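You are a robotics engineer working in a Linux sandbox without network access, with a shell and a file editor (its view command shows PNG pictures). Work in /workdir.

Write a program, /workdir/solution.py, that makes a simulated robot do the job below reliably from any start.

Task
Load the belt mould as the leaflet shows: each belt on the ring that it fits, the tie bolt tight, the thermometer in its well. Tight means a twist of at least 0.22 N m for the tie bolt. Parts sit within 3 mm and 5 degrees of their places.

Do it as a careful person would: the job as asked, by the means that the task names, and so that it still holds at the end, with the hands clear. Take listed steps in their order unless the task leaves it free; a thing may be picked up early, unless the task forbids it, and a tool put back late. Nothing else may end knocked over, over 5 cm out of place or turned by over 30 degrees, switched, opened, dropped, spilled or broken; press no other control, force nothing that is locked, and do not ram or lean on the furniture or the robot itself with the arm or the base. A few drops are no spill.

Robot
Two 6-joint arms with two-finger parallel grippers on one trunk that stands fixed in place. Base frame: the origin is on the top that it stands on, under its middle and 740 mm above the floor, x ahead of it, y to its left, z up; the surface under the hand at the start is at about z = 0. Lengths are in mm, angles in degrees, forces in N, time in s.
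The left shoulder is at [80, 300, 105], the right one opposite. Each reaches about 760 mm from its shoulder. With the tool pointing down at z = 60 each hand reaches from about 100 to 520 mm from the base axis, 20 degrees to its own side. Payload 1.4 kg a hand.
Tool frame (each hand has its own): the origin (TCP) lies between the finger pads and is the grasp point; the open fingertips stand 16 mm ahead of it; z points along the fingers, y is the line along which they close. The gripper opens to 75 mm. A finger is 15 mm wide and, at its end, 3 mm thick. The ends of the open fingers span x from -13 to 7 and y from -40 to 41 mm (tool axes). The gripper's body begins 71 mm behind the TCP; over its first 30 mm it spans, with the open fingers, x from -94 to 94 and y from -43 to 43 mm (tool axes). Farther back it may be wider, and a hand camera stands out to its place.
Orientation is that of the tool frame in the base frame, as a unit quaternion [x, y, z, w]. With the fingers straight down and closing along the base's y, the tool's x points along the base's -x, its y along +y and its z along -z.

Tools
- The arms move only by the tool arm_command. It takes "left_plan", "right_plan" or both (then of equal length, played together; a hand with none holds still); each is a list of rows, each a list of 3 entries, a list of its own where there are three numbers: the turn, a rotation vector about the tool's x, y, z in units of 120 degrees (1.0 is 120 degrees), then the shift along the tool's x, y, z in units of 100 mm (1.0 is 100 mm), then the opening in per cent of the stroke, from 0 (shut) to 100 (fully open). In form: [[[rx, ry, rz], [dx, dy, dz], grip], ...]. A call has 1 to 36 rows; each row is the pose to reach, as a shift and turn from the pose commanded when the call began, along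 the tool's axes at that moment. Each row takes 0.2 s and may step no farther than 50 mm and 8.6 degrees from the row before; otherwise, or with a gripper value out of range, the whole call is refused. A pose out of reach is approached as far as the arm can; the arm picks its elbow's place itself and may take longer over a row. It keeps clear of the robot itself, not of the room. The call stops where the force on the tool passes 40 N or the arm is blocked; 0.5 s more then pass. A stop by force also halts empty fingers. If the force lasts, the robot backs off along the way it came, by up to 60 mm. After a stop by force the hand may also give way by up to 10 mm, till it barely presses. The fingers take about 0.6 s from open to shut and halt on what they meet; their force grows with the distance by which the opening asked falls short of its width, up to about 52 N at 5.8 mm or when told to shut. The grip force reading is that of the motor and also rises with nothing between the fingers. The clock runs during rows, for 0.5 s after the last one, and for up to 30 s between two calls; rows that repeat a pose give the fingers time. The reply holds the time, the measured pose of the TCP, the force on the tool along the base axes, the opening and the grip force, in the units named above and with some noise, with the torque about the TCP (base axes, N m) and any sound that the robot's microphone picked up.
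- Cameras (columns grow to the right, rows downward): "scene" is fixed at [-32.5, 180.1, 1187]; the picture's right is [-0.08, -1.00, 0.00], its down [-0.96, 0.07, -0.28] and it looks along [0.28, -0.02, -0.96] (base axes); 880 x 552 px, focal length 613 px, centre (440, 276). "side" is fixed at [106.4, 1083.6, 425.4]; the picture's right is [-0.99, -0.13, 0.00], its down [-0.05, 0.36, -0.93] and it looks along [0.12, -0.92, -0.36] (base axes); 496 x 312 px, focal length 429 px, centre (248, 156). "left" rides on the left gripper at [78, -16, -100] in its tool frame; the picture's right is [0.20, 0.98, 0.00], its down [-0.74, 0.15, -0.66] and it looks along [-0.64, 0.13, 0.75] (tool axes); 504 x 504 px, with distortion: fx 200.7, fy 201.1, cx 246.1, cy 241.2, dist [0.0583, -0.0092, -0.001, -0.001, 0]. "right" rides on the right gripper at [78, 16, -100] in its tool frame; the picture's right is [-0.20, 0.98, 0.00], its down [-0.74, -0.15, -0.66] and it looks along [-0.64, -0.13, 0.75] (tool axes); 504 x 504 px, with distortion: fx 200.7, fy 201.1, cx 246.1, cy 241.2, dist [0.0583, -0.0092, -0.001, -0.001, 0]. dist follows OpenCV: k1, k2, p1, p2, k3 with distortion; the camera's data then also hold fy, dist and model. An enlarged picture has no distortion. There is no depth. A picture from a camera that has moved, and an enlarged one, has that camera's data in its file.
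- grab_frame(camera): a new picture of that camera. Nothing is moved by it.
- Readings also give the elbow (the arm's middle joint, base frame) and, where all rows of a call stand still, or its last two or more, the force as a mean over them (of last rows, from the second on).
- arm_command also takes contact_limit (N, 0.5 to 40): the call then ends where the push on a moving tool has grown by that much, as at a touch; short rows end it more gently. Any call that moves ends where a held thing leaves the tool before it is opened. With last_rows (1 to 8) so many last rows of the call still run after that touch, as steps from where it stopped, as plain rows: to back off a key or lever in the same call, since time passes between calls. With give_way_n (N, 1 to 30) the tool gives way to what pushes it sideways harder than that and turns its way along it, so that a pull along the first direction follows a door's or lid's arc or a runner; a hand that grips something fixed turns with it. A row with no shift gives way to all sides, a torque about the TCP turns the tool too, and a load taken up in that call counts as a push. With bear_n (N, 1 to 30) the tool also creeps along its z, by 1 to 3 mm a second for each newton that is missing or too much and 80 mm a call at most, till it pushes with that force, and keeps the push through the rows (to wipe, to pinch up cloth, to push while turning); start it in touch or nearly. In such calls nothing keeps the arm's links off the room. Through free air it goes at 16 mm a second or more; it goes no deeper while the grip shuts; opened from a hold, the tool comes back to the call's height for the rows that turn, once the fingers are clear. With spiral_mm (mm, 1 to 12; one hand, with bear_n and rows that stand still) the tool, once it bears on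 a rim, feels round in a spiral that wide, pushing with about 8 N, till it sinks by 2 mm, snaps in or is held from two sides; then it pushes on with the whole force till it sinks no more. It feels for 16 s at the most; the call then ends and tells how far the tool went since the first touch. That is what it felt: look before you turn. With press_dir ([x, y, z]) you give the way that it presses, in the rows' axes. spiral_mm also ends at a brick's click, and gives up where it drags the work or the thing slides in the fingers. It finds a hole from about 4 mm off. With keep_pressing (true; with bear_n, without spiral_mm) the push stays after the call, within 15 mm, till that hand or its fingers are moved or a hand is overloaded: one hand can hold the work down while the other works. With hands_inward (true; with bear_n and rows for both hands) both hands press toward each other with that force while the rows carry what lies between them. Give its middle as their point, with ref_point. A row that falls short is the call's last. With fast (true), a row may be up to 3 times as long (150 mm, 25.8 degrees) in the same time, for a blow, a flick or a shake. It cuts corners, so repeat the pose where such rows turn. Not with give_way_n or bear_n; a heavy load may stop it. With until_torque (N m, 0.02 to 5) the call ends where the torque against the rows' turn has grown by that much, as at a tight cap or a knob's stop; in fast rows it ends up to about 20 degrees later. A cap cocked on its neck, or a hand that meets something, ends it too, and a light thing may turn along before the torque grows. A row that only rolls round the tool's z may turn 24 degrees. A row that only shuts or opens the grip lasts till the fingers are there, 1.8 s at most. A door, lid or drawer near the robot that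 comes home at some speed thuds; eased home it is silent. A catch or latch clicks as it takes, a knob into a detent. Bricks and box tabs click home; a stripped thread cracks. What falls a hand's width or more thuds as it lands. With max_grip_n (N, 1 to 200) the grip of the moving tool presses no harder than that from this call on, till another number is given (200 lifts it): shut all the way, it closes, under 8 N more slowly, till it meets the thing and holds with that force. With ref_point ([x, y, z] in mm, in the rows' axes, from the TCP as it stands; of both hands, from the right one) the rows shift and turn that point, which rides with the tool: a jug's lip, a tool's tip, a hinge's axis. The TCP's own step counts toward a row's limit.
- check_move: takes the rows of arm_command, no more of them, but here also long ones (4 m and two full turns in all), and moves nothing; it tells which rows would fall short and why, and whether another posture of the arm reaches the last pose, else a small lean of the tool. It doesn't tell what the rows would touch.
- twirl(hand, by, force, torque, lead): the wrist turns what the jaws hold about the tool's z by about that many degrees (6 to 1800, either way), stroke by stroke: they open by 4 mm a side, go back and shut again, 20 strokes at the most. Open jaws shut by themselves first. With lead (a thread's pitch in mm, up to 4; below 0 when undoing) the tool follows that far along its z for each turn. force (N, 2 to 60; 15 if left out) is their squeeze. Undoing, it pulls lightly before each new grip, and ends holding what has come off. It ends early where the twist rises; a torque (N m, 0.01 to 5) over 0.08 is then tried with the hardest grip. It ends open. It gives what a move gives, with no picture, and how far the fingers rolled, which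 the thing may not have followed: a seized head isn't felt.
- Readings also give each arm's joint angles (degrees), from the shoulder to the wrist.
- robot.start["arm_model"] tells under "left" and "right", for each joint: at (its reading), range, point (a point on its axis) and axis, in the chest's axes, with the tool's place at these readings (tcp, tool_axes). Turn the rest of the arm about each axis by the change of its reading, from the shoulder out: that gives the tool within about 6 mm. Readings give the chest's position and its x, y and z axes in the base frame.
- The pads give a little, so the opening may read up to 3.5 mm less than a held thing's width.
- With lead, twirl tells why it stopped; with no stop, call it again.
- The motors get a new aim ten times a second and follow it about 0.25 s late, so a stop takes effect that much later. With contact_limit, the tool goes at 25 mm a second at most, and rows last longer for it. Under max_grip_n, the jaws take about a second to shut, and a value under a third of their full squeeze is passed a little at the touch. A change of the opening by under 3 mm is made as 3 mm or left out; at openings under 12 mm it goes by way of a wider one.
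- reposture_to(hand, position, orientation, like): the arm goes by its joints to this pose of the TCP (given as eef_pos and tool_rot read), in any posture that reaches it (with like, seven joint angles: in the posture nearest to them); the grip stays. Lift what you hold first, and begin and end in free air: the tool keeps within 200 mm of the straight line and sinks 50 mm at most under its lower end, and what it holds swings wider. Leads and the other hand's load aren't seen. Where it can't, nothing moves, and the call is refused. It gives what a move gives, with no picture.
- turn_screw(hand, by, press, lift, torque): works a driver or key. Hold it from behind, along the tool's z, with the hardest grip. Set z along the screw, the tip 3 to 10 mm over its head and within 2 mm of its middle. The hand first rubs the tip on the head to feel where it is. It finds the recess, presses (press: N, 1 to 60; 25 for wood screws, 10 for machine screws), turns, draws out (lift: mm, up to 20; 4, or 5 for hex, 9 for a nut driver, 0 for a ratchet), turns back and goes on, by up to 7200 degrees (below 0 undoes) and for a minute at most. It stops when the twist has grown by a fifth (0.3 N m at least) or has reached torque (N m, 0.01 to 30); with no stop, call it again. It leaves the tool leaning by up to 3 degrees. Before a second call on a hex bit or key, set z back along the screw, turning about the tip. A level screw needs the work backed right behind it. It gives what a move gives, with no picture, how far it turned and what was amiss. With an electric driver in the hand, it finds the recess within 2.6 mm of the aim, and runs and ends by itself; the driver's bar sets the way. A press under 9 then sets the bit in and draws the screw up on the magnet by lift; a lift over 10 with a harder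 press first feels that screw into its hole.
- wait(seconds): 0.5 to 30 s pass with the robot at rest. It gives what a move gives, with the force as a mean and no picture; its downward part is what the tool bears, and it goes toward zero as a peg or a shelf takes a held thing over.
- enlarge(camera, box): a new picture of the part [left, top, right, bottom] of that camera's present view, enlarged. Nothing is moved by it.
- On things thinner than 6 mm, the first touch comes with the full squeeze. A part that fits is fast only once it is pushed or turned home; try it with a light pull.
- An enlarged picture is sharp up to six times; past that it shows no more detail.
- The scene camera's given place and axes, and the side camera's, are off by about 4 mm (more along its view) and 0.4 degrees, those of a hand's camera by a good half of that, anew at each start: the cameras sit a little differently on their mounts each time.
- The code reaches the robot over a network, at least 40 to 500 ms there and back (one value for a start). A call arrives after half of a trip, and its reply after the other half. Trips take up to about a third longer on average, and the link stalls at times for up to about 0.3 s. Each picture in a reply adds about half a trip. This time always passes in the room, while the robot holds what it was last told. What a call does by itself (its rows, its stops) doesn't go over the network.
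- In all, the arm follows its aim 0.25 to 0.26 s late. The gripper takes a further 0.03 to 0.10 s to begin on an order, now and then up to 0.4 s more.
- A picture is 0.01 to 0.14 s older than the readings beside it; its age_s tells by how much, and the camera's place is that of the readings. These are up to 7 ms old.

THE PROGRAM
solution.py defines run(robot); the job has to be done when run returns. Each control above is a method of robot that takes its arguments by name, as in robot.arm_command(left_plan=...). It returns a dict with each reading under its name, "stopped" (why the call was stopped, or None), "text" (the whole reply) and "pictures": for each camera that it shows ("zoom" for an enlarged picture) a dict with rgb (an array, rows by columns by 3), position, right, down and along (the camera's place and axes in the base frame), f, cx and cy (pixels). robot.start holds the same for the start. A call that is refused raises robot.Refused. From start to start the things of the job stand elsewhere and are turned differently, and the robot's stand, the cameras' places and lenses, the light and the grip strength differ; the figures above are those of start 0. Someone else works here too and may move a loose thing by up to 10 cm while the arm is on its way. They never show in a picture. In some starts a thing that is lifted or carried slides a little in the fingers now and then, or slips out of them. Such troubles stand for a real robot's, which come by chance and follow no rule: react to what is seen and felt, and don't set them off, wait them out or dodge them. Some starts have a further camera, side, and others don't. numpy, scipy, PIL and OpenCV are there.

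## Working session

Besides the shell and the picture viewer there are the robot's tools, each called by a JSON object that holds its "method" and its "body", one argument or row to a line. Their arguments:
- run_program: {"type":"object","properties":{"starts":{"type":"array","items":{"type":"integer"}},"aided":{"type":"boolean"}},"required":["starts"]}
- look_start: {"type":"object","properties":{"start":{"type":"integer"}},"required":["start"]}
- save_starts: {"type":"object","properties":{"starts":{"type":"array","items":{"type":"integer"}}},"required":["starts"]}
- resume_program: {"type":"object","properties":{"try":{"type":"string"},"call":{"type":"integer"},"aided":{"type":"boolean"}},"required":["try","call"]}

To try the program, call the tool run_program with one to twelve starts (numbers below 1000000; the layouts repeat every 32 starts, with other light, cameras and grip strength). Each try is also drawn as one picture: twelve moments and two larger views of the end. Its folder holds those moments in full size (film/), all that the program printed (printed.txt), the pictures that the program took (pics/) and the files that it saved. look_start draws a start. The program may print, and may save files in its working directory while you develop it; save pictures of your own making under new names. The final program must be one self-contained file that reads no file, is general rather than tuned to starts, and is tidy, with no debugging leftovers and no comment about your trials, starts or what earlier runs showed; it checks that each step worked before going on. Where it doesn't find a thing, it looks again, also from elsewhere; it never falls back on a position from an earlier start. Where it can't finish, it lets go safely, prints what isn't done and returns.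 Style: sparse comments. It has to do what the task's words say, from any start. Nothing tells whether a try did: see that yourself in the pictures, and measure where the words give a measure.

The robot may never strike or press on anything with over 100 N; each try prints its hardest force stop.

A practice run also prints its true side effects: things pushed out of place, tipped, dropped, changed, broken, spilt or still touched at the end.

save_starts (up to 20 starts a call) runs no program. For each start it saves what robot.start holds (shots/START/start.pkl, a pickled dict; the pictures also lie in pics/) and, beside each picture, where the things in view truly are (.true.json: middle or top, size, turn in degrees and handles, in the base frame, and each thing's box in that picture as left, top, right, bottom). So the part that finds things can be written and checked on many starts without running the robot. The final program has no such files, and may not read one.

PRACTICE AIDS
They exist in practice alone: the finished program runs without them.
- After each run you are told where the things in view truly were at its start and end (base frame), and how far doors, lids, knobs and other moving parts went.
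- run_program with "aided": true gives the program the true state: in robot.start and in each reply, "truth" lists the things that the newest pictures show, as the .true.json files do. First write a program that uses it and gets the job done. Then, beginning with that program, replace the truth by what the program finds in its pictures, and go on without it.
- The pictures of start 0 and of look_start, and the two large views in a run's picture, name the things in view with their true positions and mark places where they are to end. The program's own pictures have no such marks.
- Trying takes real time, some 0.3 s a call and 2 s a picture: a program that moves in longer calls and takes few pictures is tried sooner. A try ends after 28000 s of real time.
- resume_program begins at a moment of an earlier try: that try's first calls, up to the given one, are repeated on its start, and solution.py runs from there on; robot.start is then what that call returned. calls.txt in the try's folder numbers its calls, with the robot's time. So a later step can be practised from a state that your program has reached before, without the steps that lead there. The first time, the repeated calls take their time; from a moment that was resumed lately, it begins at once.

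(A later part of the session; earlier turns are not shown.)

```bash
cd /workdir; cat dev/p75*.py dev/p80*.py
```

```text
# ---------------------------------------------------------------- taking and leaving things

PAD = np.array([-1.5, 0.0, 8.0])
FINGERTIPS = np.array([(5, 0, 14.5), (-13, 0, 14.5)])
SPINS = np.array([pose(rz(a)) for a in range(0, 360, 10)])


class Hold:
    """A way to hold a thing: its pose T in the tool frame, and the width between the pads."""

    def __init__(self, T, width, force, cost=0.0):
        self.T, self.width, self.force, self.cost = T, width, force, cost
        self.opening = min(width + 12, STROKE)
        self.height = apply(inv(T), PAD)[2]


def part_holds(name):
    """Rings by their body, belts by their wall, the others by their sides."""
    radius, kind = SHAPES[name].radius, name.split()[0]
    width, force, tips = {'ring': (2 * radius - 8, 30, 11.5), 'belt': (4, 12, 7.5)}.get(kind, (2 * radius, 30, 3.5))
    holds = []
    for tilt in range(-35, 51, 5):
        tool = downward((0, 0, 0), 0, tilt) @ shift(*-PAD)
        tool = lifted(tool, tips - apply(tool, FINGERTIPS)[:, 2].min())
        for aside in (radius - 1.65, 1.65 - radius) if kind == 'belt' else (0,):
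            holds.append(Hold(inv(shift(y=aside) @ tool), width, force, abs(tilt - 8) / 40))
    return holds


def rod_holds(shape, height, width, slants, cost):
    """Holds across the axis at a height; slant is the angle from the fingers to the rod's tip."""
    outline = np.vstack([beads((6, 0, 14), (6, 0, -70), 29), beads((-6, 0, 12), (-78, 0, -71), 37)])
    hand = np.vstack([outline + [0, width / 2 + 2.5, 0], beads((-90, 0, -60), (90, 0, -80), 40)])
    poses = [shift(*PAD) @ pose(ry(180 + slant)) @ shift(z=-height) for slant in slants]
    return [Hold(T, width, 35, cost + (slant < 0) / 2) for T, slant in zip(poses, slants)
            if shape.distance(apply(inv(T), hand)).min() > 2]


def both_ways(*span):
    return [sign * slant for slant in range(*span) for sign in (1, -1)]


HOLDS = {name: part_holds(name) for name in MOULD}
HOLDS.update({name: HOLDS[name] + rod_holds(SHAPES[name], 3, 2 * SHAPES[name].radius, both_ways(116, 181, 16), 1)
              for name in RIGID})
HOLDS['bolt'] = [hold for height, width, cost in ((120, 8, 0), (108, 8, 0.3), (80, 8, 0.6), (162, 38, 2))
                 for hold in rod_holds(BOLT, height, width, both_ways(54, 125, 10), cost)]
HOLDS['thermometer'] = (rod_holds(THERMOMETER, 62, 38, range(-50, 111, 10), 0)
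                        + rod_holds(THERMOMETER, 22, 3.8, both_ways(90, 181, 15), 0)
                        + rod_holds(THERMOMETER, 34, 3.8, both_ways(75, 121, 15), 0.5))
RESTS = {'bolt': [pose(rz(yaw)) @ lying(85, 11.5, 5.5) for yaw in range(0, 360, 30)],
         'thermometer': [ON_DIAL] + [pose(rz(yaw)) @ lying(34, 12, 17) for yaw in range(0, 360, 45)]}
MEETINGS = [pose(rz(yaw) @ ry(90), (x, 0, z)) @ shift(z=-40)
            for x, z in ((230, 200), (330, 230), (400, 300)) for yaw in (-115, -90, -65, 65, 90, 115)]


def backed(T, distance, in_air=False):
    """Tool poses drawn back from a grasp: along the fingers, or as nearly upwards as the pads allow."""
    way = -T[..., :3, 2] if in_air else unit(UP - T[..., 2:3, 1] * T[..., :3, 1])
    T = T.copy()
    T[..., :3, 3] += distance * way
    return T


def aligned(R, T):
    """The pose with the origin and axis of T whose spin about that axis is nearest to the turn R."""
    return pose(swing(R[:3, 2], T[:3, 2]) @ R[:3, :3], T[:3, 3])


class Plan:
    """For each hand and hold of a thing: what it costs to get it to its goal, and where to take it first."""

    def __init__(self, costs):
        self.costs, self.stations = costs, {}

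    def add(self, stations, stances, partners=None):
        """Allows for a change of grip at each station: on the table or, between partner holds, in the air."""
        before = self.costs.copy()
        for T in stations:
            here = stances(T)
            onward = here + before
            onward = onward.min() if partners is None else np.where(partners, onward[::-1, None], np.inf).min(2)
            for key in zip(*np.nonzero(here + onward + 1 < self.costs)):
                self.stations[key] = T, partners is not None
            self.costs = np.minimum(self.costs, here + onward + 1)


class Handler(Mover):
    """Picks things up, hands them over and sets them down."""

    def holder(self, name):
        return next((arm for arm in self.arms if arm.load == name), None)

    def stances(self, arm, name, T, holds, backs=(0, 20, 50), but=(), in_air=False, alone=True):
        """For each hold of a thing at the pose T: the best spin about its axis, and the cost."""
        poses = T @ SPINS @ inv([hold.T for hold in holds])[:, None]
        openings = np.array([hold.opening for hold in holds])
        askew = np.polyval([20, 0, 3, 0], np.abs(poses[..., 2, 1])) * (not in_air)
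        spins, costs = np.zeros(len(holds), int), np.zeros(len(holds))
        for opening in set(openings):
            i = openings == opening
            room = Room(self.table, arm, opening, [name, *but], alone)
            spins[i], costs[i] = room.best([backed(poses[i], back, in_air) for back in backs], askew[i])
        return SPINS[spins], costs + [hold.cost / 2 for hold in holds]

    def ratings(self, name, T, **options):
        return np.array([self.stances(arm, name, T, HOLDS[name], **options)[1] for arm in self.arms])

    def rests(self, name, attitudes=None):
        """Poses in which a thing may be left on the table, with room round it and near both arms."""
        table, shape = self.table, SHAPES[name]
        spots = apply(table['base'], np.mgrid[-330:331:30, -150:181:30, 0:1].reshape(3, -1).T)
        solids = table.solids([name]) + [(MAST, np.eye(4))] + [(PEDESTAL, shift(*arm.foot)) for arm in self.arms]
        awkward = sum((norm(spots - arm.foot, axis=1) - 330) ** 2 for arm in self.arms) ** 0.5
        for place in [arm.at(q)[:3, 3] for arm in self.arms for q in arm.mishaps]:
            awkward += 400 * (norm(spots - place, axis=1) < 120)
        attitudes, rests = attitudes or RESTS.get(name, [np.eye(4)] * 3), []
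        for T in attitudes:
            axis = apply(T, np.linspace(0, shape.top, 6)[:, None] * UP) * [1, 1, 0] + 6 * UP
            points = (spots[:, None] + axis).reshape(-1, 3)
            gaps = np.min([solid.distance(apply(inv(S), points)) for solid, S in solids], 0)
            gaps = gaps.reshape(len(spots), -1).min(1) - shape.radius
            best = np.argmin(awkward + 300 * shortfall(gaps, 60) + 3000 * shortfall(gaps, 20))
            rests.append(shift(*spots[best]) @ T)
            awkward = awkward + 150 / len(attitudes) * (norm(spots - spots[best], axis=1) < 70)
        return rests

    def check_place(self, arm, name, margin):
        """Makes sure that a thing lies where it is thought to; seeks it nearby if not."""
        table = self.table
        was = table.middle(name)
        view = table.close_up(arm.hand, was, SHAPES[name].bound + margin)
        if name in RIGID and name in table.handled and not self.holder(name):
            table.check_way_up(view, name)
        if table.sight(view, name):
            return
        if self.holder(name):
            self.sight_load(self.holder(name), view)
            return
        table.put(name, table[name], 6.0)
        if not table.sight(view, name, 0.6):
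            had = table[name]
            table.forget(name)
            table.survey(table.wide(arm.hand), was[:2] - 170, was[:2] + 170)
            if name not in table.things:
                table.mirages.append((name, had))
            raise Trouble(f'{name} was not where it had been seen')

    def inspect(self, name):
        """Has a near look at a thing that lies on the table."""
        point = self.table.middle(name)
        arm = self.observers(point, 170)[0]
        if self.behold(arm, point, 170):
            self.check_place(arm, name, 45)

    def pick(self, arm, name, hold, spin):
        """Takes a thing from the table, or from the other hand."""
        table, giver = self.table, self.holder(name)
        turn = table[name] @ spin

        def grasp(back):
            return backed(aligned(turn, table[name]) @ inv(hold.T), back, bool(giver))

        self.make_room(arm)
        self.travel(arm, grasp(50), hold.opening)
        self.check_place(arm, name, 35)
        arm.go(grasp(20))
        self.check_place(arm, name, 18)
        try:
            if arm.go(grasp(0), 6, 1.4, shake=1.3, shaking=0.8, free=False) > 4:
                raise Trouble(f'something keeps the hand from {name}')
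            self.close_on(arm, name, hold)
        except Trouble:
            for other in HOLDS[name]:
                other.cost += 2 * np.less(gap(other.T, hold.T), (15, 12)).all()
            raise
        if giver:
            giver.grip(giver.hold.opening + 8)
            giver.load = None
        leaving = giver or arm
        leaving.play(leaving.line(backed(leaving.at(leaving.aim), 45, bool(giver)), 10))
        if name in RODS:
            self.sight_load(arm)

    def close_on(self, arm, name, hold):
        arm.grip(0, max_grip_n=hold.force)
        if not max(hold.width - 4.5, 1.0) < arm.width < hold.width + 2.5:
            arm.grip(hold.opening)
            raise Trouble(f'the grip on {name} failed')
        held = inv(arm.pose) @ self.table[name]
        held[1, 3] += hold.T[1, 3] - apply(held, hold.height * UP)[1]
        arm.load, arm.hold = name, hold
        self.doubt_hold(arm, held)

    def doubt_hold(self, arm, held=None, scale=1.0):
        """Allows for the load having slid in the fingers."""
        held = self.table.things[arm.load].local if held is None else held
        free = freedom((1.5 * scale, 0.5, 1.5 * scale), (1 + scale / 2, 2.5 * scale, 1 + scale / 2))
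        self.table.mount(arm.load, arm, held, free, PAD)

    def sight_load(self, arm, view=None):
        """Looks how a thing sits in the hand; tells whether it could be seen."""
        table = self.table
        view = view or table.close_up(arm.hand, table.middle(arm.load), SHAPES[arm.load].bound + 20)
        for scale, least in ((1, 0.55), (4, 0.6)):
            self.doubt_hold(arm, scale=scale)
            if table.sight(view, arm.load, least):
                return True
        self.doubt_hold(arm, scale=2)
        self.feel_load(arm)
        return False

    def feel_load(self, arm):
        name = arm.load
        arm.grip(0)
        if arm.width < max(arm.hold.width - 6, 1.0):
            arm.load = None
            self.table.forget(name)
            raise Trouble(f'{name} has slipped out of the hand')

    def bearer(self, arm, T, **options):
        """The spin about its axis in which a hand best brings its load to the pose T, as a turn of the load."""
        held = copy(arm.hold)
        held.T = self.table.things[arm.load].local
        spins, costs = self.stances(arm, arm.load, T, [held], **options)
        if np.isinf(costs[0]):
            raise Trouble(f'{arm.hand} arm cannot bring {arm.load} to its place')
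        return T @ spins[0] @ inv(held.T)

    def carrying(self, arm, turn, T):
        """The tool pose near a given turn that puts the load's origin and axis on those of T."""
        held = self.table.things[arm.load].local
        return aligned(turn @ held, T) @ inv(held)

    def release(self, arm, opening):
        arm.grip(opening)
        name, arm.load = arm.load, None
        self.table.put(name, self.table[name], 3.0)

    def set_down(self, arm, T):
        name, turn = arm.load, self.bearer(arm, T, backs=(2, 35))
        self.make_room(arm)
        self.travel(arm, backed(self.carrying(arm, turn, T), 25))
        spare = 0 if self.sight_load(arm) else 2
        arm.go(self.carrying(arm, turn, lifted(T, spare)), 5, 2.0, shake=1.3, shaking=0.8, free=False)
        self.release(arm, arm.hold.opening)
        self.table.put(name, T, 3.0)
        arm.retreat(backed(arm.at(arm.aim), 45), 10)
        self.check_place(arm, name, 30)

    def drag(self, arm, name, way):
        """Slides a part with the shut fingertips of the outstretched arm: on its top, or hooked behind a belt."""
        table, shape = self.table, SHAPES[name]
        beyond, first, last = (shape.radius, 8, 8) if name.startswith('belt') else (0, 18, 30)
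        tilts, sides, leads = np.array(np.meshgrid(range(46, 77, 2), (-1, 1), (3, 6, 9, 12))).reshape(3, -1)
        spots = np.outer(leads + beyond, -unit(way)) + shape.top / 2 * UP

        def poses(step, steeper=0):
            return np.array([downward(table.middle(name) + spot + step, bearing(-way) - 14 * side, tilt - steeper)
                             @ pose(rz(90 * side)) @ shift(z=-14) for tilt, side, spot in zip(tilts, sides, spots)])

        def path():
            steps = np.array([poses(22 * UP), poses(0), poses(way, 12)])
            room = Room(table, arm, 0, [name], True)
            variants, costs = room.best(steps[:, None], tilts / 12 - leads / 4, enough=10)
            if np.isinf(costs[0]):
                raise Trouble(f'{name} lies out of reach')
            return steps[:, variants[0]]

        self.make_room(arm)
        arm.grip(0, max_grip_n=12)
        self.travel(arm, path()[0])
        self.check_place(arm, name, 35)
        above, touch, end = path()
        self.travel(arm, above)
        pressed = shift(*2 * unit(way) - first * UP) @ touch
        arm.play(arm.line(pressed, 2) + arm.line(lifted(end, -last), 1.5, pressed), behind=45)
        arm.go(lifted(end, 30), 10)
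        table.forget(name)

    def plan(self, name, goal_costs):
        """Adds changes of grip to a plan until there is an easy way to the goal."""
        plan, start = Plan(goal_costs), self.ratings(name, self.table[name])
        low = np.array([hold.height < SHAPES[name].centre[2] + 0.2 for hold in HOLDS[name]])
        if (name == 'thermometer' or self.table[name][2, 2] < 0.5 and name in RIGID) and (start + plan.costs).min() > 5:
            plan.add(MEETINGS, lambda T: self.ratings(name, T, backs=(0, 50), in_air=True), np.outer(low, ~low))
        for enough in (5 + 3 * (name in RODS), 99):
            if (start + plan.costs).min() > enough:
                plan.add(self.rests(name), lambda T: self.ratings(name, T))
        return plan

    def take(self, name, plan):
        """Takes a thing with the hand and hold that suit a plan best; gives their numbers."""
        giver = self.holder(name)
        ways = [self.stances(arm, name, self.table[name], HOLDS[name], in_air=bool(giver), alone=not giver)
                for arm in self.arms]
        costs = plan.costs + [cost + (np.inf if arm is giver else 0) for arm, (_, cost) in zip(self.arms, ways)]
        a, h = np.unravel_index(costs.argmin(), costs.shape)
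        if np.isinf(costs[a, h]):
            if giver:
                giver.hold.cost += 2
            raise Trouble(f'no hand can take {name}')
        self.pick(self.arms[a], name, HOLDS[name][h], ways[a][0][h])
        return a, h

    def fetch(self, name, goal_costs):
        """Gets a thing into a hand that can bring it to its goal; gives that arm."""
        plan = self.plan(name, goal_costs)
        for _ in range(5):
            key = self.take(name, plan)
            arm = self.arms[key[0]]
            if key not in plan.stations:
                return arm
            T, in_air = plan.stations[key]
            if in_air:
                self.travel(arm, self.carrying(arm, self.bearer(arm, T, backs=(0, 50), in_air=True), T))
                self.sight_load(arm)
            else:
                self.set_down(arm, T)
        raise Trouble(f'{name} does not come within reach')


# ---------------------------------------------------------------- stacking the mould

class Stacker(Handler):
    """Puts rings, belts, cover and collar on the base."""

    def seat(self, name):
        """Where a part belongs: on the axis of the part that it slips over."""
        below = ['base'] + [other for other in MOULD[:MOULD.index(name)] if not other.startswith('belt')]
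        return shift(*self.table[below[-1]][:2, 3], SEATS[name])

    def see_mould(self, arm, name):
        """Looks at the top of the mould, where the named part belongs; gives the view."""
        below = (['base'] + MOULD[:MOULD.index(name)])[-3:]
        for radius in (65, 150)[len(below) == 1:]:
            view = self.table.close_up(arm.hand, self.seat(name)[:3, 3] + 10 * UP, radius)
            if sum(bool(self.table.sight(view, other)) for other in below):
                return view
        raise Lost('the mould is not where it had been seen')

    def stack(self, name):
        table, belt = self.table, name.startswith('belt')
        touch = 13 if belt else 5
        way = dict(backs=(8 * belt, touch + 25), but=['base', 'ring' + name[4:]])
        arm = self.holder(name) or self.fetch(name, self.ratings(name, self.seat(name), **way))
        turn = self.bearer(arm, self.seat(name), **way)

        def over(height):
            return self.carrying(arm, turn, lifted(self.seat(name), height))

        self.make_room(arm)
        self.travel(arm, over(touch + 22))
        for step in range(5):
            if not (self.sight_load(arm, self.see_mould(arm, name)) or self.sight_load(arm)):
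                raise Trouble(f'{name} is not seen in the hand')
            if step and norm((table[name] - self.seat(name))[:2, 3]) < 0.8 + 0.2 * step:
                break
            arm.go(over(touch + 4), 8, 1.2)
        # A belt is let go when the finger inside it is about to meet its ring.
        lowest = 14 + SEATS[name] - apply(over(0), FINGERTIPS)[:, 2].min() if belt else -0.5
        arm.go(over(lowest), 3, 2.0, shake=1.2, shaking=0.8, free=False)
        self.release(arm, arm.width + 4 if belt else arm.hold.opening)
        for _ in range(4):
            arm.retreat(lifted(arm.at(arm.aim), 28), 6)
            if self.seated(arm, name):
                return
            if not belt or norm((table[name] - self.seat(name))[:2, 3]) > 8:
                break
            self.press_belt(arm, name)
        raise Trouble(f'{name} does not sit in its place')

    def press_belt(self, arm, name):
        """Pushes a belt that hangs on its ring down with both fingertips."""
        T = arm.at(arm.aim)
        T = pose(swing(T[:3, 1], T[:3, 1] * [1, 1, 0]) @ T[:3, :3])
        tips = apply(T, FINGERTIPS)
        T[:3, 3] = self.seat(name)[:3, 3] + 12 * UP - [*tips.mean(0)[:2], tips[:, 2].min()]
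        arm.go(lifted(T, 16), 8, 1.0, opening=2 * SHAPES[name].radius - 7)
        arm.go(lifted(T, -0.5), 2, 2.0, shake=1.2, shaking=0.8, free=False)

    def seated(self, arm, name):
        """Looks whether a part sits in its place, and if so notes it as part of the mould."""
        table = self.table
        base = table.things['base']
        for scale in (1, 2.5):
            table.mount(name, base, inv(base.pose) @ self.seat(name), scale * freedom((1.5, 1.5, 3), (4, 4, 0)))
            if table.sight(self.see_mould(arm, name), name) and table[name][2, 3] > SEATS[name] - 5:
                break
        else:
            table.forget(name)
            raise Trouble(f'{name} is not seen in its place')
        off, lean = (table[name] - self.seat(name))[:3, 3], angle(table[name][:3, 2], UP)
        if norm(off) > 2.2 or lean > 3.5:
            table.put(name, table[name], 3.0)
            return False
        table.fix(name, inv(base.pose) @ shift(*off[:2] / 2) @ self.seat(name))
        return True
```

```bash
cd /workdir; cat dev/p85*.py dev/p90*.py; cat dev/dbg.py
```

```text
# ---------------------------------------------------------------- bolt and thermometer

# What each goes into, the mouth of its hole there, how far the hand takes it in, and how far it then sinks.
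HOLES = {'bolt': ('collar', 16 * UP, 95, 139), 'thermometer': ('base', WELL_AT, 24, 30)}
KNOB_HEIGHT = 161
# The knob is held on the axis of the wrist's last joint, so that one joint alone turns it.
KNOB_IN_HAND = np.array([-44.0, 0.0, -41.0])
STROKE_END = 100
PITCH = 1.25
SNUG, TIGHT = 0.28, 0.38


class Loader(Stacker):
    """Puts the bolt and the thermometer into their holes, and tightens the bolt."""

    def mouth(self, name):
        part, place = HOLES[name][:2]
        return shift(*apply(self.table[part], place))

    def watch(self, name):
        """Looks at a rod and the mould together with every camera; tells whether one saw both."""
        table, seen = self.table, []
        marks = MOULD[-4:] if name == 'bolt' else ['base'] + MOULD[:4]
        for camera in table.cameras:
            middle = (table.middle(name) + self.mouth(name)[:3, 3]) / 2
            view = table.close_up(camera, middle, SHAPES[name].bound + 45)
            if table.align(view, marks):
                seen.append(bool(table.sight(view, name)))
        if not seen:
            raise Lost('the mould is not where it had been seen')
        return any(seen)

    def stray(self, name):
        """How far the tip of a rod is beside its hole, and how unsure that is."""
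        table = self.table

        def offset():
            return (table[name] - self.mouth(name))[:2, 3]

        H = table.estimate.slopes(table.things[name].keys + table.things[HOLES[name][0]].keys, offset)
        return norm(offset()), np.sqrt(np.linalg.eigvalsh(H @ table.estimate.P @ H.T)[-1])

    def depth(self, name):
        return (self.mouth(name) - self.table[name])[2, 3]

    def line_up(self, arm, name, over):
        """Brings the tip just over its hole, while the other hand looks on from one side and another."""
        watcher = self.other(arm)
        for step, aside in enumerate((-40, 40, 0, -40, 40, 0)):
            point = self.mouth(name)[:3, 3] + SHAPES[name].bound / 2 * UP
            if not step or self.stray(name)[1] > 0.6:
                if not self.behold(watcher, point, SHAPES[name].bound + 130, aside, 50):
                    self.park(watcher, ASIDE[step % 2])
            seen = self.watch(name)
            off, unsure = self.stray(name)
            if not seen:
                self.sight_load(arm)
            elif step and off < 1.0 + 0.2 * step and unsure < 0.6 + 0.06 * step ** 2:
                return
            arm.go(over(8), 8, 1.5, self.table.things[name].local[:3, 3])
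        raise Trouble(f'{name} does not come over its hole')

    def insert(self, name):
        depth = HOLES[name][2]
        way = dict(backs=(0, depth / 2, depth + 35))
        goal = lifted(self.mouth(name), -depth)
        arm = self.holder(name) or self.fetch(name, self.ratings(name, goal, **way))
        self.make_room(arm)
        turn = self.bearer(arm, goal, **way)

        def over(height):
            return self.carrying(arm, turn, lifted(self.mouth(name), height))

        self.travel(arm, over(35))
        self.sight_load(arm)
        self.line_up(arm, name, over)
        arm.go(over(-16), 2, shake=1.0, shaking=0.8, free=False)
        self.doubt_hold(arm, scale=2)
        seen = self.watch(name)
        off, unsure = self.stray(name)
        if not seen or self.depth(name) < 8 or off > 4 + 2 * unsure:
            raise Trouble(f'{name} does not go into its hole')
        self.make_room(arm)
        if arm.go(over(-depth), 4, shake=1.0, shaking=0.7, free=False) > 12:
            raise Trouble(f'{name} sticks in its hole')
        self.release(arm, 56)
        self.note_rod(name)
        arm.retreat(backed(arm.at(arm.aim), 55, True), 10)

    def note_rod(self, name, screwed_in=0):
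        self.table.fix(name, inv(self.table['base']) @ lifted(self.mouth(name), -HOLES[name][3] - screwed_in))

    def confirm(self, name):
        """Looks whether a rod stands in its hole, from one side and another."""
        self.note_rod(name)
        point = self.table.middle(name) + SHAPES[name].bound / 2 * UP
        for aside in (0, 45):
            for arm in self.observers(point, 190, aside, 50):
                if self.behold(arm, point, 190, aside, 50) and self.watch(name):
                    return self.note_rod(name)
        self.table.forget(name)
        raise Trouble(f'{name} is not seen in its hole')

    def on_knob(self, arm, roll=0.0, above=0.0):
        knob = apply(self.table['bolt'], (KNOB_HEIGHT + above) * UP)
        return downward(knob, bearing(knob - arm.foot) - roll) @ shift(*-KNOB_IN_HAND)

    def reach_knob(self):
        """Brings the open fingers of the better placed hand down round the knob; gives that arm."""
        table = self.table
        arm = max(self.arms, key=lambda each: slack(each.joints(self.on_knob(each))))
        self.make_room(arm)
        above = max((h for h in (0, 6, 12, 18, 24) if slack(arm.joints(self.on_knob(arm, 0, h))) > 0), default=0)
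        self.travel(arm, self.on_knob(arm, 0, above), STROKE)
        for _ in range(2):
            view = table.close_up(arm.hand, self.mouth('bolt')[:3, 3], 70)
            if not sum(bool(table.sight(view, mark)) for mark in MOULD[-4:]):
                raise Lost('the mould is not where it had been seen')
            if arm.go(self.on_knob(arm), 6, 1.0, KNOB_IN_HAND) > 4:
                raise Trouble('something keeps the hand from the knob')
        return arm

    def stroke(self, arm, idle):
        """Turns the held knob, in small steps once it resists; tells whether it has got tight."""
        twists = np.zeros(6)
        while arm.aim[5] < STROKE_END - 3:
            if twists[-1] > 0.12:
                arm.roll(arm.aim[5] + 6, 7)
            else:
                try:
                    arm.roll(STROKE_END, 7.5, until_torque=0.22)
                except Stopped:
                    arm.roll(arm.aim[5] + 5, 7)
            twists = np.r_[twists[1:], arm.twist - idle]
            if twists[-2:].mean() > TIGHT or twists.min() > SNUG:
                return True
        return False

    def tighten(self, name):
        """Screws the bolt in, stroke by stroke, until it resists with well over the twist asked for."""
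        arm, idle = self.reach_knob(), []
        for stroke in range(20):
            arm.roll(-STROKE_END, 22, fast=True)
            idle.append(-arm.twist)
            sunk = min(stroke * PITCH * STROKE_END / 180, 5)
            arm.go(self.on_knob(arm, -STROKE_END, -sunk), 6, 1.3, KNOB_IN_HAND, shake=1.3)
            arm.grip(0, max_grip_n=36)
            held = 30 < arm.width < 43
            tight = held and self.stroke(arm, np.clip(np.mean(idle), 0, 0.15))
            arm.grip(62)
            if not held:
                raise Trouble('the grip on the knob failed')
            if tight:
                self.note_rod(name, 5)
                return arm.roll(0, 8, opening=STROKE)
        raise Trouble('the bolt does not get tight')


# ---------------------------------------------------------------- the job

MOST_TRIES = 10
MOST_FAILURES = 40
EASY_REACH = 630


class Job(Loader):
    """Takes the steps in their order, and tries again where one goes wrong."""

    def __init__(self, table):
        super().__init__(table)
        self.steps = [(self.stack, name) for name in MOULD] + [
            (self.insert, 'bolt'), (self.confirm, 'bolt'), (self.tighten, 'bolt'),
            (self.insert, 'thermometer'), (self.confirm, 'thermometer')]
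        self.done, self.failures = set(), 0

    def steps_left(self):
        return [(action, name) for action, name in self.steps if name not in self.table.stacked
                or action in (self.confirm, self.tighten) and (action, name) not in self.done]

    def get_ready(self):
        self.look_from_above(NEEDED)
        self.look_around(['base'])
        if 'base' not in self.table.things:
            raise Trouble('the mould base is nowhere to be seen')
        self.look_from_above(['leaflet'])
        for arm in self.arms:
            self.calibrate(arm)
        self.look_around([*MOULD, *RODS])
        for name in self.loose():
            self.bring_within_reach(name)

    def loose(self):
        return [name for name in [*RODS, *MOULD] if name in self.table.things and not self.table.things[name].parent]

    def seek(self, name):
        self.look_from_above([name])
        self.look_around([name])
        return name in self.table.things

    def look_in_place(self, name):
        """Looks whether a thing that is nowhere on the table is on the mould after all."""
        if name in RODS:
            return self.confirm(name)
        point = self.seat(name)[:3, 3]
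        arm = self.observers(point, 150, 0, 30)[0]
        self.behold(arm, point, 150, 0, 30)
        self.seated(arm, name)

    def uncover(self, name):
        """Lays aside what lies on a thing, or keeps the hands from it."""
        table = self.table
        near = [other for other in self.loose() if 0 < norm(table.middle(other) - table.middle(name)) < 200]
        for other in near[:]:
            points = apply(inv(table[name]), load_balls(SHAPES[other], table[other])[:, :3])
            if other in RODS and name not in RODS and SHAPES[name].distance(points).min() < 9:
                self.lay_aside(other)
                near.remove(other)
        if np.isinf(self.ratings(name, table[name]).min()):
            self.inspect(name)
        for other in near:
            if np.isfinite(self.ratings(name, table[name]).min()):
                return
            if np.isfinite(self.ratings(name, table[name], but=[other]).min()):
                self.lay_aside(other)

    def bring_within_reach(self, name):
        """Clears the way for a part that lies too far off to be taken, and drags it nearer."""
        table = self.table
        for _ in range(8):
            arm = min(self.arms, key=lambda each: norm(table.middle(name) - each.foot))
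            away = (table.middle(name) - arm.foot) * [1, 1, 0]
            if name in RODS or norm(away) < EASY_REACH + 20 or np.isfinite(self.ratings(name, table[name]).min()):
                return
            outward, stroke = unit(away), norm(away) - EASY_REACH
            for other in self.loose():
                along, beside, _ = (table.middle(other) - table.middle(name)) @ rz(bearing(outward))
                if -stroke - 170 < along < 0 and abs(beside) < 85 + SHAPES[other].bound:
                    self.lay_aside(other)
            self.drag(arm, name, -min(stroke, 70) * outward)
            if not self.seek(name):
                raise Trouble(f'{name} is nowhere to be seen')

    def lay_aside(self, name):
        rests, arm = self.rests(name), self.holder(name)
        costs = np.array([self.ratings(name, T) for T in rests])
        if arm:
            a, h = self.arms.index(arm), HOLDS[name].index(arm.hold)
        else:
            a, h = self.take(name, Plan(costs.min(0)))
        if np.isfinite(costs[:, a, h]).any():
            return self.set_down(self.arms[a], rests[costs[:, a, h].argmin()])
        as_held = pose(self.table[name][:3, :3])
        balls = load_balls(SHAPES[name], as_held)
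        self.set_down(self.arms[a], self.rests(name, [lifted(as_held, (balls[:, 3] - balls[:, 2]).max())])[0])

    def find_mould(self):
        """Finds the base anew, with all that sits on it."""
        table, was = self.table, self.table['base']
        for posture in [None, *ASIDE]:
            for arm in self.arms * (posture is not None):
                self.park(arm, posture)
            table.forget('base')
            table.survey(table.overview('scene'))
            if 'base' in table.things:
                return
            table.put('base', was)
        raise Trouble('the mould base is nowhere to be seen')

    def recover(self, trouble, failures):
        """Gets the hands clear after a step has gone wrong, and notes what they no longer hold."""
        for arm in self.arms:
            way_back, stuck_at = arm.way_back, arm.q
            if arm.load:
                self.feel_load(arm)
            elif arm.opening < 10:
                arm.grip(arm.width + 20)
            if way_back:
                arm.mishaps.append(stuck_at)
                arm.play(way_back)
            elif Room(self.table, arm).gaps(arm.q[None])[0] < 15:
                arm.retreat(lifted(arm.pose, 30), 6)
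        if isinstance(trouble, Lost):
            self.find_mould()
        for arm in self.arms:
            if arm.load and failures % 3 == 0:
                self.lay_aside(arm.load)

    def persist(self, action, *arguments):
        """Does something, and tries again where it goes wrong."""
        trouble = None
        for failures in range(MOST_TRIES):
            try:
                if trouble:
                    self.recover(trouble, failures)
                action(*arguments)
            except (Trouble, self.table.robot.Refused, KeyError, np.linalg.LinAlgError) as error:
                trouble, self.failures = error, self.failures + 1
                print(error)
            else:
                for arm in self.arms:
                    arm.mishaps.clear()
                return True
        return False

    def take_step(self):
        action, name = self.steps_left()[0]
        if not self.seek(name):
            return self.look_in_place(name)
        if name in self.loose():
            self.bring_within_reach(name)
            self.uncover(name)
        action(name)
        self.done.add((action, name))

    def clear_hands(self):
        for arm in self.arms:
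            if arm.load:
                self.lay_aside(arm.load)
        for arm in self.arms:
            self.park(arm)


def run(robot):
    job = Job(Table(robot))
    going = job.persist(job.unfold) and job.persist(job.get_ready)
    while going and job.steps_left():
        going = job.persist(job.take_step) and job.failures < MOST_FAILURES
    job.persist(job.clear_hands)
    left = [f'{action.__name__} {name}' for action, name in job.steps_left()]
    print('Not done: ' + ', '.join(left) if left else 'The mould is loaded.')


# ---- dev hooks
import pickle,time,os
from PIL import Image
np.set_printoptions(precision=1,suppress=True,linewidth=200)
LOG=open('log.txt','w');CROPS=[];T0=time.time();NCALL=[0]
def log(*a): print('%4.0f c%d'%(time.time()-T0,NCALL[0]),*a,file=LOG,flush=True)
_print=print
def print(*a,**k):
    if 'file' not in k: log('#',*a)
    _print(*a,**k)
def things_of(r):
    t=r.get('truth') or []
    if isinstance(t,dict): t=t.get('things') or [x for v in t.values() for x in (v.get('things',[]) if isinstance(v,dict) else v if isinstance(v,list) else [])]
    return [x for x in t if isinstance(x,dict) and 'name' in x and 'size' in x and 'centre' in x]
class Counted:
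    def __init__(s,r): s.r=r;s.start=r.start;s.Refused=r.Refused;s.truth={}
    def __getattr__(s,k):
        f=getattr(s.r,k)
        def g(**kw):
            NCALL[0]+=1;r=f(**kw);s.last=r
            for x in things_of(r):
                k=(x['name'],round(x['size'][0]) if 'belt' in x['name'] else 0);now=(np.array(x['centre']),x.get('tilt'))
                if k in s.truth and norm(s.truth[k][0]-now[0])>3 and 'nolog' not in kw: log('  TRUE',k[0][:14],k[1],s.truth[k][0],'->',now[0],'tilt',now[1])
                s.truth[k]=now
            for a,b in r.items():
                if 'sound' in a or 'hear' in a: log('  SOUND',b)
            return r
        return g
def _dots(im,view,shape,T,f,steel):
    v=view.part(apply(T,shape.centre),shape.bound,steel);k=Contour(v,shape,T)
    if len(k.px):
        for p,o in zip(k.px-v.c+view.c,k.offsets(2.3)):
            cv2.circle(im,tuple(np.int32(f(p)*16)),12,(0,255,0) if abs(o)<1.3 else (255,0,0),-1,cv2.LINE_AA,4)
_measure=Table.measure
def measure(self,view,frame,shape,least=0.55,blur=1.0):
    name=next((n for n,s in SHAPES.items() if s is shape),'fingers' if isinstance(frame,Arm) else 'group')
    before=inv(view.T)@frame.pose;last={}
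    init=Fit.__init__
    def spy(f,*a,**k):
        init(f,*a,**k);f.steel=a[4]
        if 'f' not in last or f.support>last['f'].support: last['f']=f
    Fit.__init__=spy
    try: r=_measure(self,view,frame,shape,least,blur)
    finally: Fit.__init__=init
    f=last.get('f')
    if f is not None:
        log('   see',view.camera,name,'OK' if r else 'no','sup %.2f sh %.2f'%(f.support,f.share),'moved',apply(f.T,shape.centre)-f.pivot,'%.1f'%gap(f.T,f.start)[1])
        if view.rgb.shape[1]<900:
            if not hasattr(view,'im'): view.im=view.rgb.copy();view.n=NCALL[0]
            if name!='group':
                _dots(view.im,view,shape,f.T,lambda p:p,f.steel)
                Image.fromarray(view.im).save('v%03d.jpg'%view.n,quality=88)
    return r
Table.measure=measure
_settle=Arm.settle
def settle(self,qs,*a,**k):
    _settle(self,qs,*a,**k);W=forward(self.hand,qs[-1])
    log('  settle',self.hand,len(qs),'err',self.told[:3,3]-W[:3,3],'%.1f'%gap(self.told,W)[1],'q',self.q.round(),'F',self.reply[self.hand+'_force'],'w',self.width,'dr',self.track['droop'])
Arm.settle=settle
_grip=Arm.grip
def grip(self,*a,**k):
    _grip(self,*a,**k);log('  grip',a,k,self.width,self.reply[self.hand+'_gripper_force'])
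Arm.grip=grip
def checkpoint(table,tag):
    robot=table.robot;table.robot=None
    for a in table.arms.values(): a.robot=None
    keep={c:v.traced for c,v in table.lenses.items()}
    st=dict(x=table.estimate.x,P=table.estimate.P,slots=table.estimate.slots,
      things={n:(t.anchor,t.free,t.parent and (t.parent.hand if isinstance(t.parent,Arm) else t.parent.key),t.pivot) for n,t in table.things.items()},
      handled=table.handled,stacked=table.stacked,holds={h:a.load and HOLDS[a.load].index(a.hold) for h,a in table.arms.items()},arms={h:(a.command,a.opening,a.load,a.camera.anchor) for h,a in table.arms.items()},call=NCALL[0],pics=PICS[0])
    pickle.dump(st,open(f'ck_{tag}.pkl','wb'));table.robot=robot
    for a in table.arms.values(): a.robot=robot
    log('checkpoint',tag)
PICS=[None]
def begin(robot):
    r=Counted(robot);PICS[0]=robot.start['pictures'];return Table(r)
def restore(robot,path):
    st=pickle.load(open(path,'rb'));r=Counted(robot);r.start=dict(robot.start,pictures=st['pics']);PICS[0]=st['pics'];NCALL[0]=st['call']
    t=Table(r)
    for h,(c,o,l,m) in st['arms'].items(): a=t.arms[h];a.sent,a.opening,a.load=c,o,l;a.track.P[:6,:6]*=0.02;a.camera.anchor=m;a.camera.pivot=m[:3,3]
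    for n,(A,F,p,v) in sorted(st['things'].items(),key=lambda kv:kv[1][2] is not None):
        t.things[n]=Frame(t.estimate,n,A,F,p and (t.arms.get(p) or t.things[p]),v)
    for h,v in st.get('holds',{}).items():
        if t.arms[h].load: t.arms[h].hold=HOLDS[t.arms[h].load][v]
    t.stacked=st.get('stacked') or {n:f.local for n,f in t.things.items() if f.parent is t.things['base']}
    t.estimate.x,t.estimate.P,t.estimate.slots=st['x'],st['P'],st['slots'];t.handled=set(st.get('handled',NEEDED))
    return t
_pick=Handler.pick
def pick(self,arm,name,hold,spin):
    log('pick',name,arm.hand,'axis',hold.T[:3,2].round(2),'at',hold.T[:3,3]);_pick(self,arm,name,hold,spin)
Handler.pick=pick
_plan=Handler.plan
def plan(self,name,g):
    t=time.time();p=_plan(self,name,g);log('plan',name,'%.1fs'%(time.time()-t),'direct',np.min(g,1),'stations',len(p.stations));return p
Handler.plan=plan
def _wrap(cls,fn):
    f=getattr(cls,fn)
    def g(self,*a,**k):
        if fn[:5]!='look_' or fn=='look_in_place' or any(n not in self.table.things for n in a[0]): log('>>',fn,*[x.hand if isinstance(x,Arm) else x[:3,3] if isinstance(x,np.ndarray) and x.ndim==2 else x for x in a])
        return f(self,*a,**k)
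    g.__name__=fn;setattr(cls,fn,g)
for _f in ('stack','insert','tighten','recover','lay_aside','find_mould','look_from_above','look_around','set_down','press_belt','clear_hands','inspect','drag','confirm','look_in_place'): _wrap(Job,_f)
_seek=Job.seek
def seek(self,name):
    checkpoint(self.table,'%d'%NCALL[0]);return _seek(self,name)
Job.seek=seek
_survey=Table.survey
def survey(self,view,*a):
    had=set(self.things);t=time.time();_survey(self,view,*a)
    log('survey',view.camera,'%.0fs'%(time.time()-t),[(n,self.middle(n).round()) for n in self.things if n not in had] if had else '','missing',[n for n in NEEDED if n not in self.things])
    if view.rgb.shape[1]>900: Image.fromarray(view.rgb).save('s%03d.jpg'%NCALL[0],quality=92)
Table.survey=survey
_run=run
def run(robot):
    PICS[0]=robot.start['pictures']
    try: _run(Counted(robot))
    except Exception:
        import traceback;log(traceback.format_exc());_print(traceback.format_exc()[-400:])
def resume(robot,path,tightened=False):
    job=Job(restore(robot,path));job.done={(job.confirm,'bolt'),(job.tighten,'bolt')} if tightened else set()
    while job.steps_left() and job.persist(job.take_step): pass
    job.persist(job.clear_hands);print([(a.__name__,n) for a,n in job.steps_left()])

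def _after(cls,fn,say):
    f=getattr(cls,fn)
    def g(self,*a,**k):
        r=f(self,*a,**k);log(*say(self,r,*a));return r
    g.__name__=fn;setattr(cls,fn,g)
_after(Job,'watch',lambda j,r,n:(n,'seen',r,(j.table[n]-j.mouth(n))[:3,3],'lean %.1f'%angle(j.table[n][:3,2],UP),'unsure %.2f'%j.stray(n)[1]))
_after(Job,'seated',lambda j,r,a,n:(n,a.hand,'seated',r,(j.table[n]-j.seat(n))[:3,3]))
_after(Arm,'roll',lambda a,r,*x:('twist',a.q[5].round(),round(a.twist,2),a.width,'lag',round(a.aim[5]-a.q[5],1)))
_cwu=Table.check_way_up
def check_way_up(self,view,name):
    z=self[name][:3,2].copy();sup=[];init=Fit.__init__
    def spy(f,*a,**k): init(f,*a,**k);sup.append(round(f.support,2))
    Fit.__init__=spy
    try: _cwu(self,view,name)
    finally: Fit.__init__=init
    log('  way up',name,sup,z,'->',self[name][:3,2])
Table.check_way_up=check_way_up
```

```bash
cd /workdir; cat dev/dv.py; cat dev/t101.py; echo ------; cat dev/t102.py; echo -----; cat dev/t104.py; cat dev/ed.py; ls runs/051_start271 | head -60
```

```text
import json,pickle,glob,sys,time,os
from PIL import Image
for f in sorted(glob.glob('/workdir/dev/p[0-9][0-9]_*.py')): exec(compile(open(f).read(),f,'exec'))
np.set_printoptions(precision=2,suppress=True,linewidth=170)
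def loadpic(f):
    d=json.load(open(f[:-4]+'.json'));d['rgb']=np.array(Image.open(f).convert('RGB'));return d
def truth(s):
    T={}
    for f in glob.glob(f'/workdir/shots/{s%32}/pics/*.true.json')+glob.glob(f'/workdir/shots/{s%32+32}/pics/*.true.json'):
        for x in json.load(open(f))['things']:
            n=x['name'];d=int(x['size'][0])
            k=f'ring{d}' if n.endswith('ring') else f'belt{d}' if n.endswith('belt') else n.split()[-1]
            T[k]=x
    return T
def dots(im,view,shape,T,f,steel=False,r=12):
    v=view.part(apply(T,shape.centre),shape.bound,steel);k=Contour(v,shape,T)
    if len(k.px):
        for p,o in zip(k.px-v.c+view.c,k.offsets(2.3)):
            cv2.circle(im,tuple(np.int32(f(p)*16)),r,(0,255,0) if abs(o)<1.3 else (255,0,0),-1,cv2.LINE_AA,4)
def draw(view,items,z=1,r=12):
    im=cv2.resize(view.rgb,None,fx=z,fy=z,interpolation=cv2.INTER_CUBIC)
    for sh,T in items: dots(im,view,sh,T,lambda p:(p+.5)*z-.5,sh in(BOLT,THERMOMETER,LEAFLET),r)
    return im
def crop(view,shape,T,w=200,text='',steel=False,k=1.25):
    c=view.project(apply(T,shape.centre));r=shape.bound*view.scale(apply(T,shape.centre))*k;z=w/2/r
    im=cv2.warpAffine(view.rgb,np.array([[z,0,w/2-z*c[0]],[0,z,w/2-z*c[1]]]),(w,w),flags=cv2.INTER_CUBIC)
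    dots(im,view,shape,T,lambda p:(p-c)*z+w/2,steel)
    cv2.putText(im,text,(2,12),0,0.42,(255,0,255),1)
    return im
def tile(ims,cols,out='/workdir/m.png',w=None):
    if w: ims=[cv2.resize(i,(w,int(w*i.shape[0]/i.shape[1])),interpolation=cv2.INTER_AREA) for i in ims]
    h=max(i.shape[0] for i in ims);w=max(i.shape[1] for i in ims)
    W=np.zeros((h*((len(ims)+cols-1)//cols),w*cols,3),np.uint8)
    for k,i in enumerate(ims): W[k//cols*h:k//cols*h+i.shape[0],k%cols*w:k%cols*w+i.shape[1]]=i
    Image.fromarray(W).save(out)

class Fake:
    Refused=Exception
    def __init__(s,start): s.start=pickle.load(open(f'/workdir/shots/{start%32}/start.pkl','rb'))
def offline(path,start):
    st=pickle.load(open(path,'rb'));t=Table(Fake(start))
    for h,(c,o,l,m) in st['arms'].items():
        a=t.arms[h];a.sent=a.told=c;a.q=inverse(h,c);a.opening,a.load=o,l;a.camera.anchor=m;a.width=o
    for n,(A,F,p,v) in sorted(st['things'].items(),key=lambda kv:kv[1][2] is not None):
        t.things[n]=Frame(t.estimate,n,A,F,p and (t.arms.get(p) or t.things[p]),v)
    t.estimate.x,t.estimate.P,t.estimate.slots=st['x'],st['P'],st['slots'];t.stacked=st.get('stacked',{})
    return t
def why(room,q):
    c,r=room.arm.balls(np.array([q]),room.carried);c=c[0];o=[]
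    for sh,T in room.solids:
        d=sh.distance(apply(inv(T),c))-r;o.append((round(d.min()),next((n for n,x in SHAPES.items() if x is sh),type(sh).__name__),int(d.argmin())))
    return sorted(o)[:3],round((c[:,2]-r).min()),room.gaps(np.array([q])).round()
exec(open('/workdir/dev/dv.py').read())
t=offline('/workdir/runs/048_start236/ck_190.pkl',236);t.handled=set(NEEDED)
st=pickle.load(open('/workdir/runs/048_start236/ck_190.pkl','rb'))
T=View(st['pics']['scene']).T;t.cameras['scene'].anchor=T;t.cameras['scene'].pivot=T[:3,3]
pics=[loadpic(f) for n in range(227,237) for f in glob.glob(f'/workdir/runs/048_start236/pics/{n}_*.png')]
for a in t.arms.values(): a.q=parked(a);a.told=a.sent=forward(a.hand,a.q)
view=t.view('scene',stitched(pics[0],pics[1:],2.4))
_c=Search.candidates;ims=[]
def cand(self,name,*a):
    r=list(_c(self,name,*a));print(name,[(round(float(s),2),T[:3,3].round(),round(T[2,2],2)) for s,T in r]);return r
Search.candidates=cand
for n in ('cover','collar','ring 36'): t.forget(n)
t0=time.time();t.survey(view);print(time.time()-t0)
for n in ('ring 42','cover','collar','ring 36'):
    print(n,t[n][:3,2:].T);ims.append(crop(view,SHAPES[n],t[n],300,n))
tile(ims,4)
job=Job(t)
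n='ring 42'
t0=time.time();way=dict(backs=(0,30),but=['base',n]);g=job.ratings(n,job.seat(n),**way);print(g.round(1))
print(job.ratings(n,t[n]).round(1))
p=job.plan(n,g);print(p.costs.round(1),time.time()-t0,{k:(v[0][:3,3],v[1]) for k,v in p.stations.items()})
------
exec(open('/workdir/dev/dv.py').read())
def sets(run):
    fs=sorted(glob.glob(f'/workdir/runs/{run}/pics/*.png'));calls=[l.split() for l in open(f'/workdir/runs/{run}/calls.txt')]
    ov=[i for i,f in enumerate(fs) if f.endswith('scene.png') and i+9<len(fs) and all('zoom' in g for g in fs[i+1:i+10])]
    ss=sorted(glob.glob(f'/workdir/runs/{run}/s*.jpg'),key=lambda f:int(os.path.basename(f)[1:-4]))
    return {int(os.path.basename(s)[1:-4]):fs[i:i+10] for s,i in zip(ss,ov[-len(ss):] if len(ov)>=len(ss) else ov)}
CASES=[('050_start3',77,88,'ring 36',(277,-217,15)),('050_start3',77,100,'ring 36',(277,-217,15)),('050_start3',150,161,'collar',(187,120,14)),('050_start17',55,66,'ring 36',(160,33,15)),('050_start17',55,173,'ring 36',(160,33,15)),
 ('050_start40',124,135,'collar',(156,-76,14)),('050_start40',295,307,'ring 36',(323,-78,15)),('050_start9',54,65,'cover',(332,61,19))]
ims=[]
for run,ck,n,name,P in CASES:
    s=int(run.split('start')[1]);f=f'/workdir/runs/{run}/ck_{ck}.pkl'
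    t=offline(f,s);st=pickle.load(open(f,'rb'));T=View(st['pics']['scene']).T;t.cameras['scene'].anchor=T;t.cameras['scene'].pivot=T[:3,3]
    pics=[loadpic(g) for g in sets(run)[n]]
    for a in t.arms.values(): a.q=parked(a);a.told=a.sent=forward(a.hand,a.q)
    view=t.view('scene',stitched(pics[0],pics[1:],2.4));view.balance();S=Search(view);t.forget(name);t.aim_view(view);S.blank_out()
    t0=time.time();r=sorted(S.candidates(name,t.free_for,True),key=lambda e:-e[0])
    near=[(round(float(m),2),round(float(T[2,2]),1),T) for m,T in r if norm(apply(T,SHAPES[name].centre)-P)<20]
    far=[round(float(m),2) for m,T in r if norm(apply(T,SHAPES[name].centre)-P)>=20]
    print(run,n,name,[e[:2] for e in near],'far',far[:3],'%.1fs'%(time.time()-t0))
    ims.append(crop(view,SHAPES[name],near[0][2] if near else shift(*P[:2]),240,'%s %s'%(n,near[0][:2] if near else ''),k=1.8))
tile(ims,4)
-----
exec(open('/workdir/dev/dv.py').read())
t=offline('/workdir/runs/051_start277/ck_202.pkl',277);job=Job(t);L,R=job.arms
n='ring 36';print(t[n][:3,3],job.ratings(n,t[n])[:,:18].round(1))
print([forward('left',q)[:3,3].round() for q in ASIDE])
def gp(ql,qr):
    a,ra=L.balls(np.array(ql,float),hand_balls('left',40));b,rb=R.balls(np.array(qr,float),hand_balls('right',40))
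    d=cdist(a,b)-ra[:,None]-rb;i,j=np.unravel_index(d.argmin(),d.shape);return round(d.min()),i,j
for ql,qr in (([75,-3,60,45,0,0],[73,53,46,47,41,-44]),([75,5,44,55,0,0],[73,55,35,55,42,-43]),([75,5,40,56,0,0],[75,20,86,36,17,-16])):
    print(gp(ql,qr),gp([125,30,18,80,0,0],qr),gp([142,45,18,80,0,0],qr))
for h in (0,2,4,6,8,10,12):
    hold=HOLDS[n][h];room=Room(t,L,hold.opening,[n],True);out=[]
    for S in SPINS:
        T=t[n]@S@inv(hold.T);q=L.joints(T)
        if slack(q)>2 and abs(T[2,1])<0.3:
            c,r=L.balls(q[None],room.carried);c=c[0];hand=c[12:]
            ua=(cdist(hand,c[:7])-r[:7]-r[12:,None]);ft=PEDESTAL.distance(hand-L.foot)-r[12:]
            out.append((round(min(ua.min(),ft.min())),round(ua.min()),int(ua.min(1).argmin())+12,round(ft.min()),q.round().tolist()))
    print(-35+5*h,sorted(out)[-1:] )
print(len(arm_balls('left',PARKED,hand_balls('left',40))[1]))
import sys
def sub(f,a,b,n=1):
    import glob
    p=glob.glob(f'/workdir/dev/{f}*.py')[0];s=open(p).read()
    assert s.count(a)>=1,(f,a)
    assert n!=1 or s.count(a)==1,(f,a,s.count(a))
    open(p,'w').write(s.replace(a,b))
calls.txt
ck_1048.pkl
ck_1138.pkl
ck_114.pkl
ck_138.pkl
ck_162.pkl
ck_182.pkl
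ck_228.pkl
ck_248.pkl
ck_272.pkl
ck_291.pkl
ck_310.pkl
ck_327.pkl
ck_418.pkl
ck_508.pkl
ck_598.pkl
ck_688.pkl
ck_778.pkl
ck_868.pkl
ck_958.pkl
film
film.png
log.txt
pics
printed.txt
s014.jpg
s026.jpg
s038.jpg
s050.jpg
s1005.jpg
s1059.jpg
s1071.jpg
s1083.jpg
s1095.jpg
s1149.jpg
s1161.jpg
s1173.jpg
s1185.jpg
s338.jpg
s350.jpg
s362.jpg
s374.jpg
s429.jpg
s441.jpg
s453.jpg
s465.jpg
s519.jpg
s531.jpg
s543.jpg
s555.jpg
s609.jpg
s621.jpg
s633.jpg
s645.jpg
s699.jpg
s711.jpg
s723.jpg
s735.jpg
s789.jpg
s801.jpg
```

```bash
cd /workdir; grep -E '>>|#|survey' runs/051_start271/log.txt | head -60 | cut -c1-220
```

```text
   8 c2 >> look_from_above ['base', 'leaflet', 'ring 60', 'belt 60', 'ring 54', 'belt 54', 'ring 48', 'belt 48', 'ring 42', 'belt 42', 'ring 36', 'belt 36', 'cover', 'collar', 'bolt', 'thermometer']
  60 c14 survey scene 25s  missing ['belt 36']
  96 c26 survey scene 1s [] missing ['belt 36']
 130 c38 survey scene 1s [] missing ['belt 36']
 159 c50 survey scene 1s [] missing ['belt 36']
 244 c77 >> look_around ['ring 60', 'belt 60', 'ring 54', 'belt 54', 'ring 48', 'belt 48', 'ring 42', 'belt 42', 'ring 36', 'belt 36', 'cover', 'collar', 'bolt', 'thermometer']
 257 c81 survey left 0s [] missing ['belt 36']
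 263 c84 survey left 0s [] missing ['belt 36']
 274 c88 survey right 0s [] missing ['belt 36']
 286 c92 survey left 0s [] missing ['belt 36']
 296 c96 survey right 0s [] missing ['belt 36']
 302 c99 survey right 0s [] missing ['belt 36']
 310 c103 survey left 0s [] missing ['belt 36']
 315 c106 survey left 0s [] missing ['belt 36']
 322 c109 survey left 0s [] missing ['belt 36']
 333 c114 survey right 0s [] missing ['belt 36']
 333 c114 >> stack ring 60
 394 c138 >> stack belt 60
 482 c162 >> stack ring 54
 536 c182 >> lay_aside bolt
 564 c195 >> set_down right [ 169.1 -208.8    3.4]
 592 c206 >> stack belt 54
 645 c228 >> stack ring 48
 691 c248 >> stack belt 48
 750 c272 >> stack ring 42
 796 c291 >> stack belt 42
 841 c310 >> stack ring 36
 880 c327 >> look_from_above ['belt 36']
 900 c338 survey scene 1s [] missing ['belt 36']
 918 c350 survey scene 1s [] missing ['belt 36']
 939 c362 survey scene 2s [] missing ['belt 36']
 955 c374 survey scene 1s [] missing ['belt 36']
 955 c374 >> look_around ['belt 36']
 964 c378 survey right 1s [] missing ['belt 36']
 975 c382 survey left 0s [] missing ['belt 36']
 985 c386 survey right 0s [] missing ['belt 36']
 995 c390 survey left 1s [] missing ['belt 36']
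1001 c393 survey left 0s [] missing ['belt 36']
1011 c397 survey right 0s [] missing ['belt 36']
1018 c401 survey left 0s [] missing ['belt 36']
1023 c404 survey left 0s [] missing ['belt 36']
1030 c407 survey left 0s [] missing ['belt 36']
1041 c412 survey right 0s [] missing ['belt 36']
1041 c412 >> look_in_place belt 36
1050 c417 # belt 36 is not seen in its place
1050 c417 >> recover belt 36 is not seen in its place 1
1051 c418 >> look_from_above ['belt 36']
1070 c429 survey scene 1s [] missing ['belt 36']
1089 c441 survey scene 1s [] missing ['belt 36']
1110 c453 survey scene 1s [] missing ['belt 36']
1129 c465 survey scene 1s [] missing ['belt 36']
1129 c465 >> look_around ['belt 36']
1139 c469 survey right 0s [] missing ['belt 36']
1149 c473 survey left 0s [] missing ['belt 36']
1159 c477 survey right 0s [] missing ['belt 36']
1169 c481 survey left 0s [] missing ['belt 36']
1175 c484 survey left 0s [] missing ['belt 36']
1185 c488 survey right 0s [] missing ['belt 36']
1192 c492 survey left 0s [] missing ['belt 36']
1197 c495 survey left 0s [] missing ['belt 36']
```

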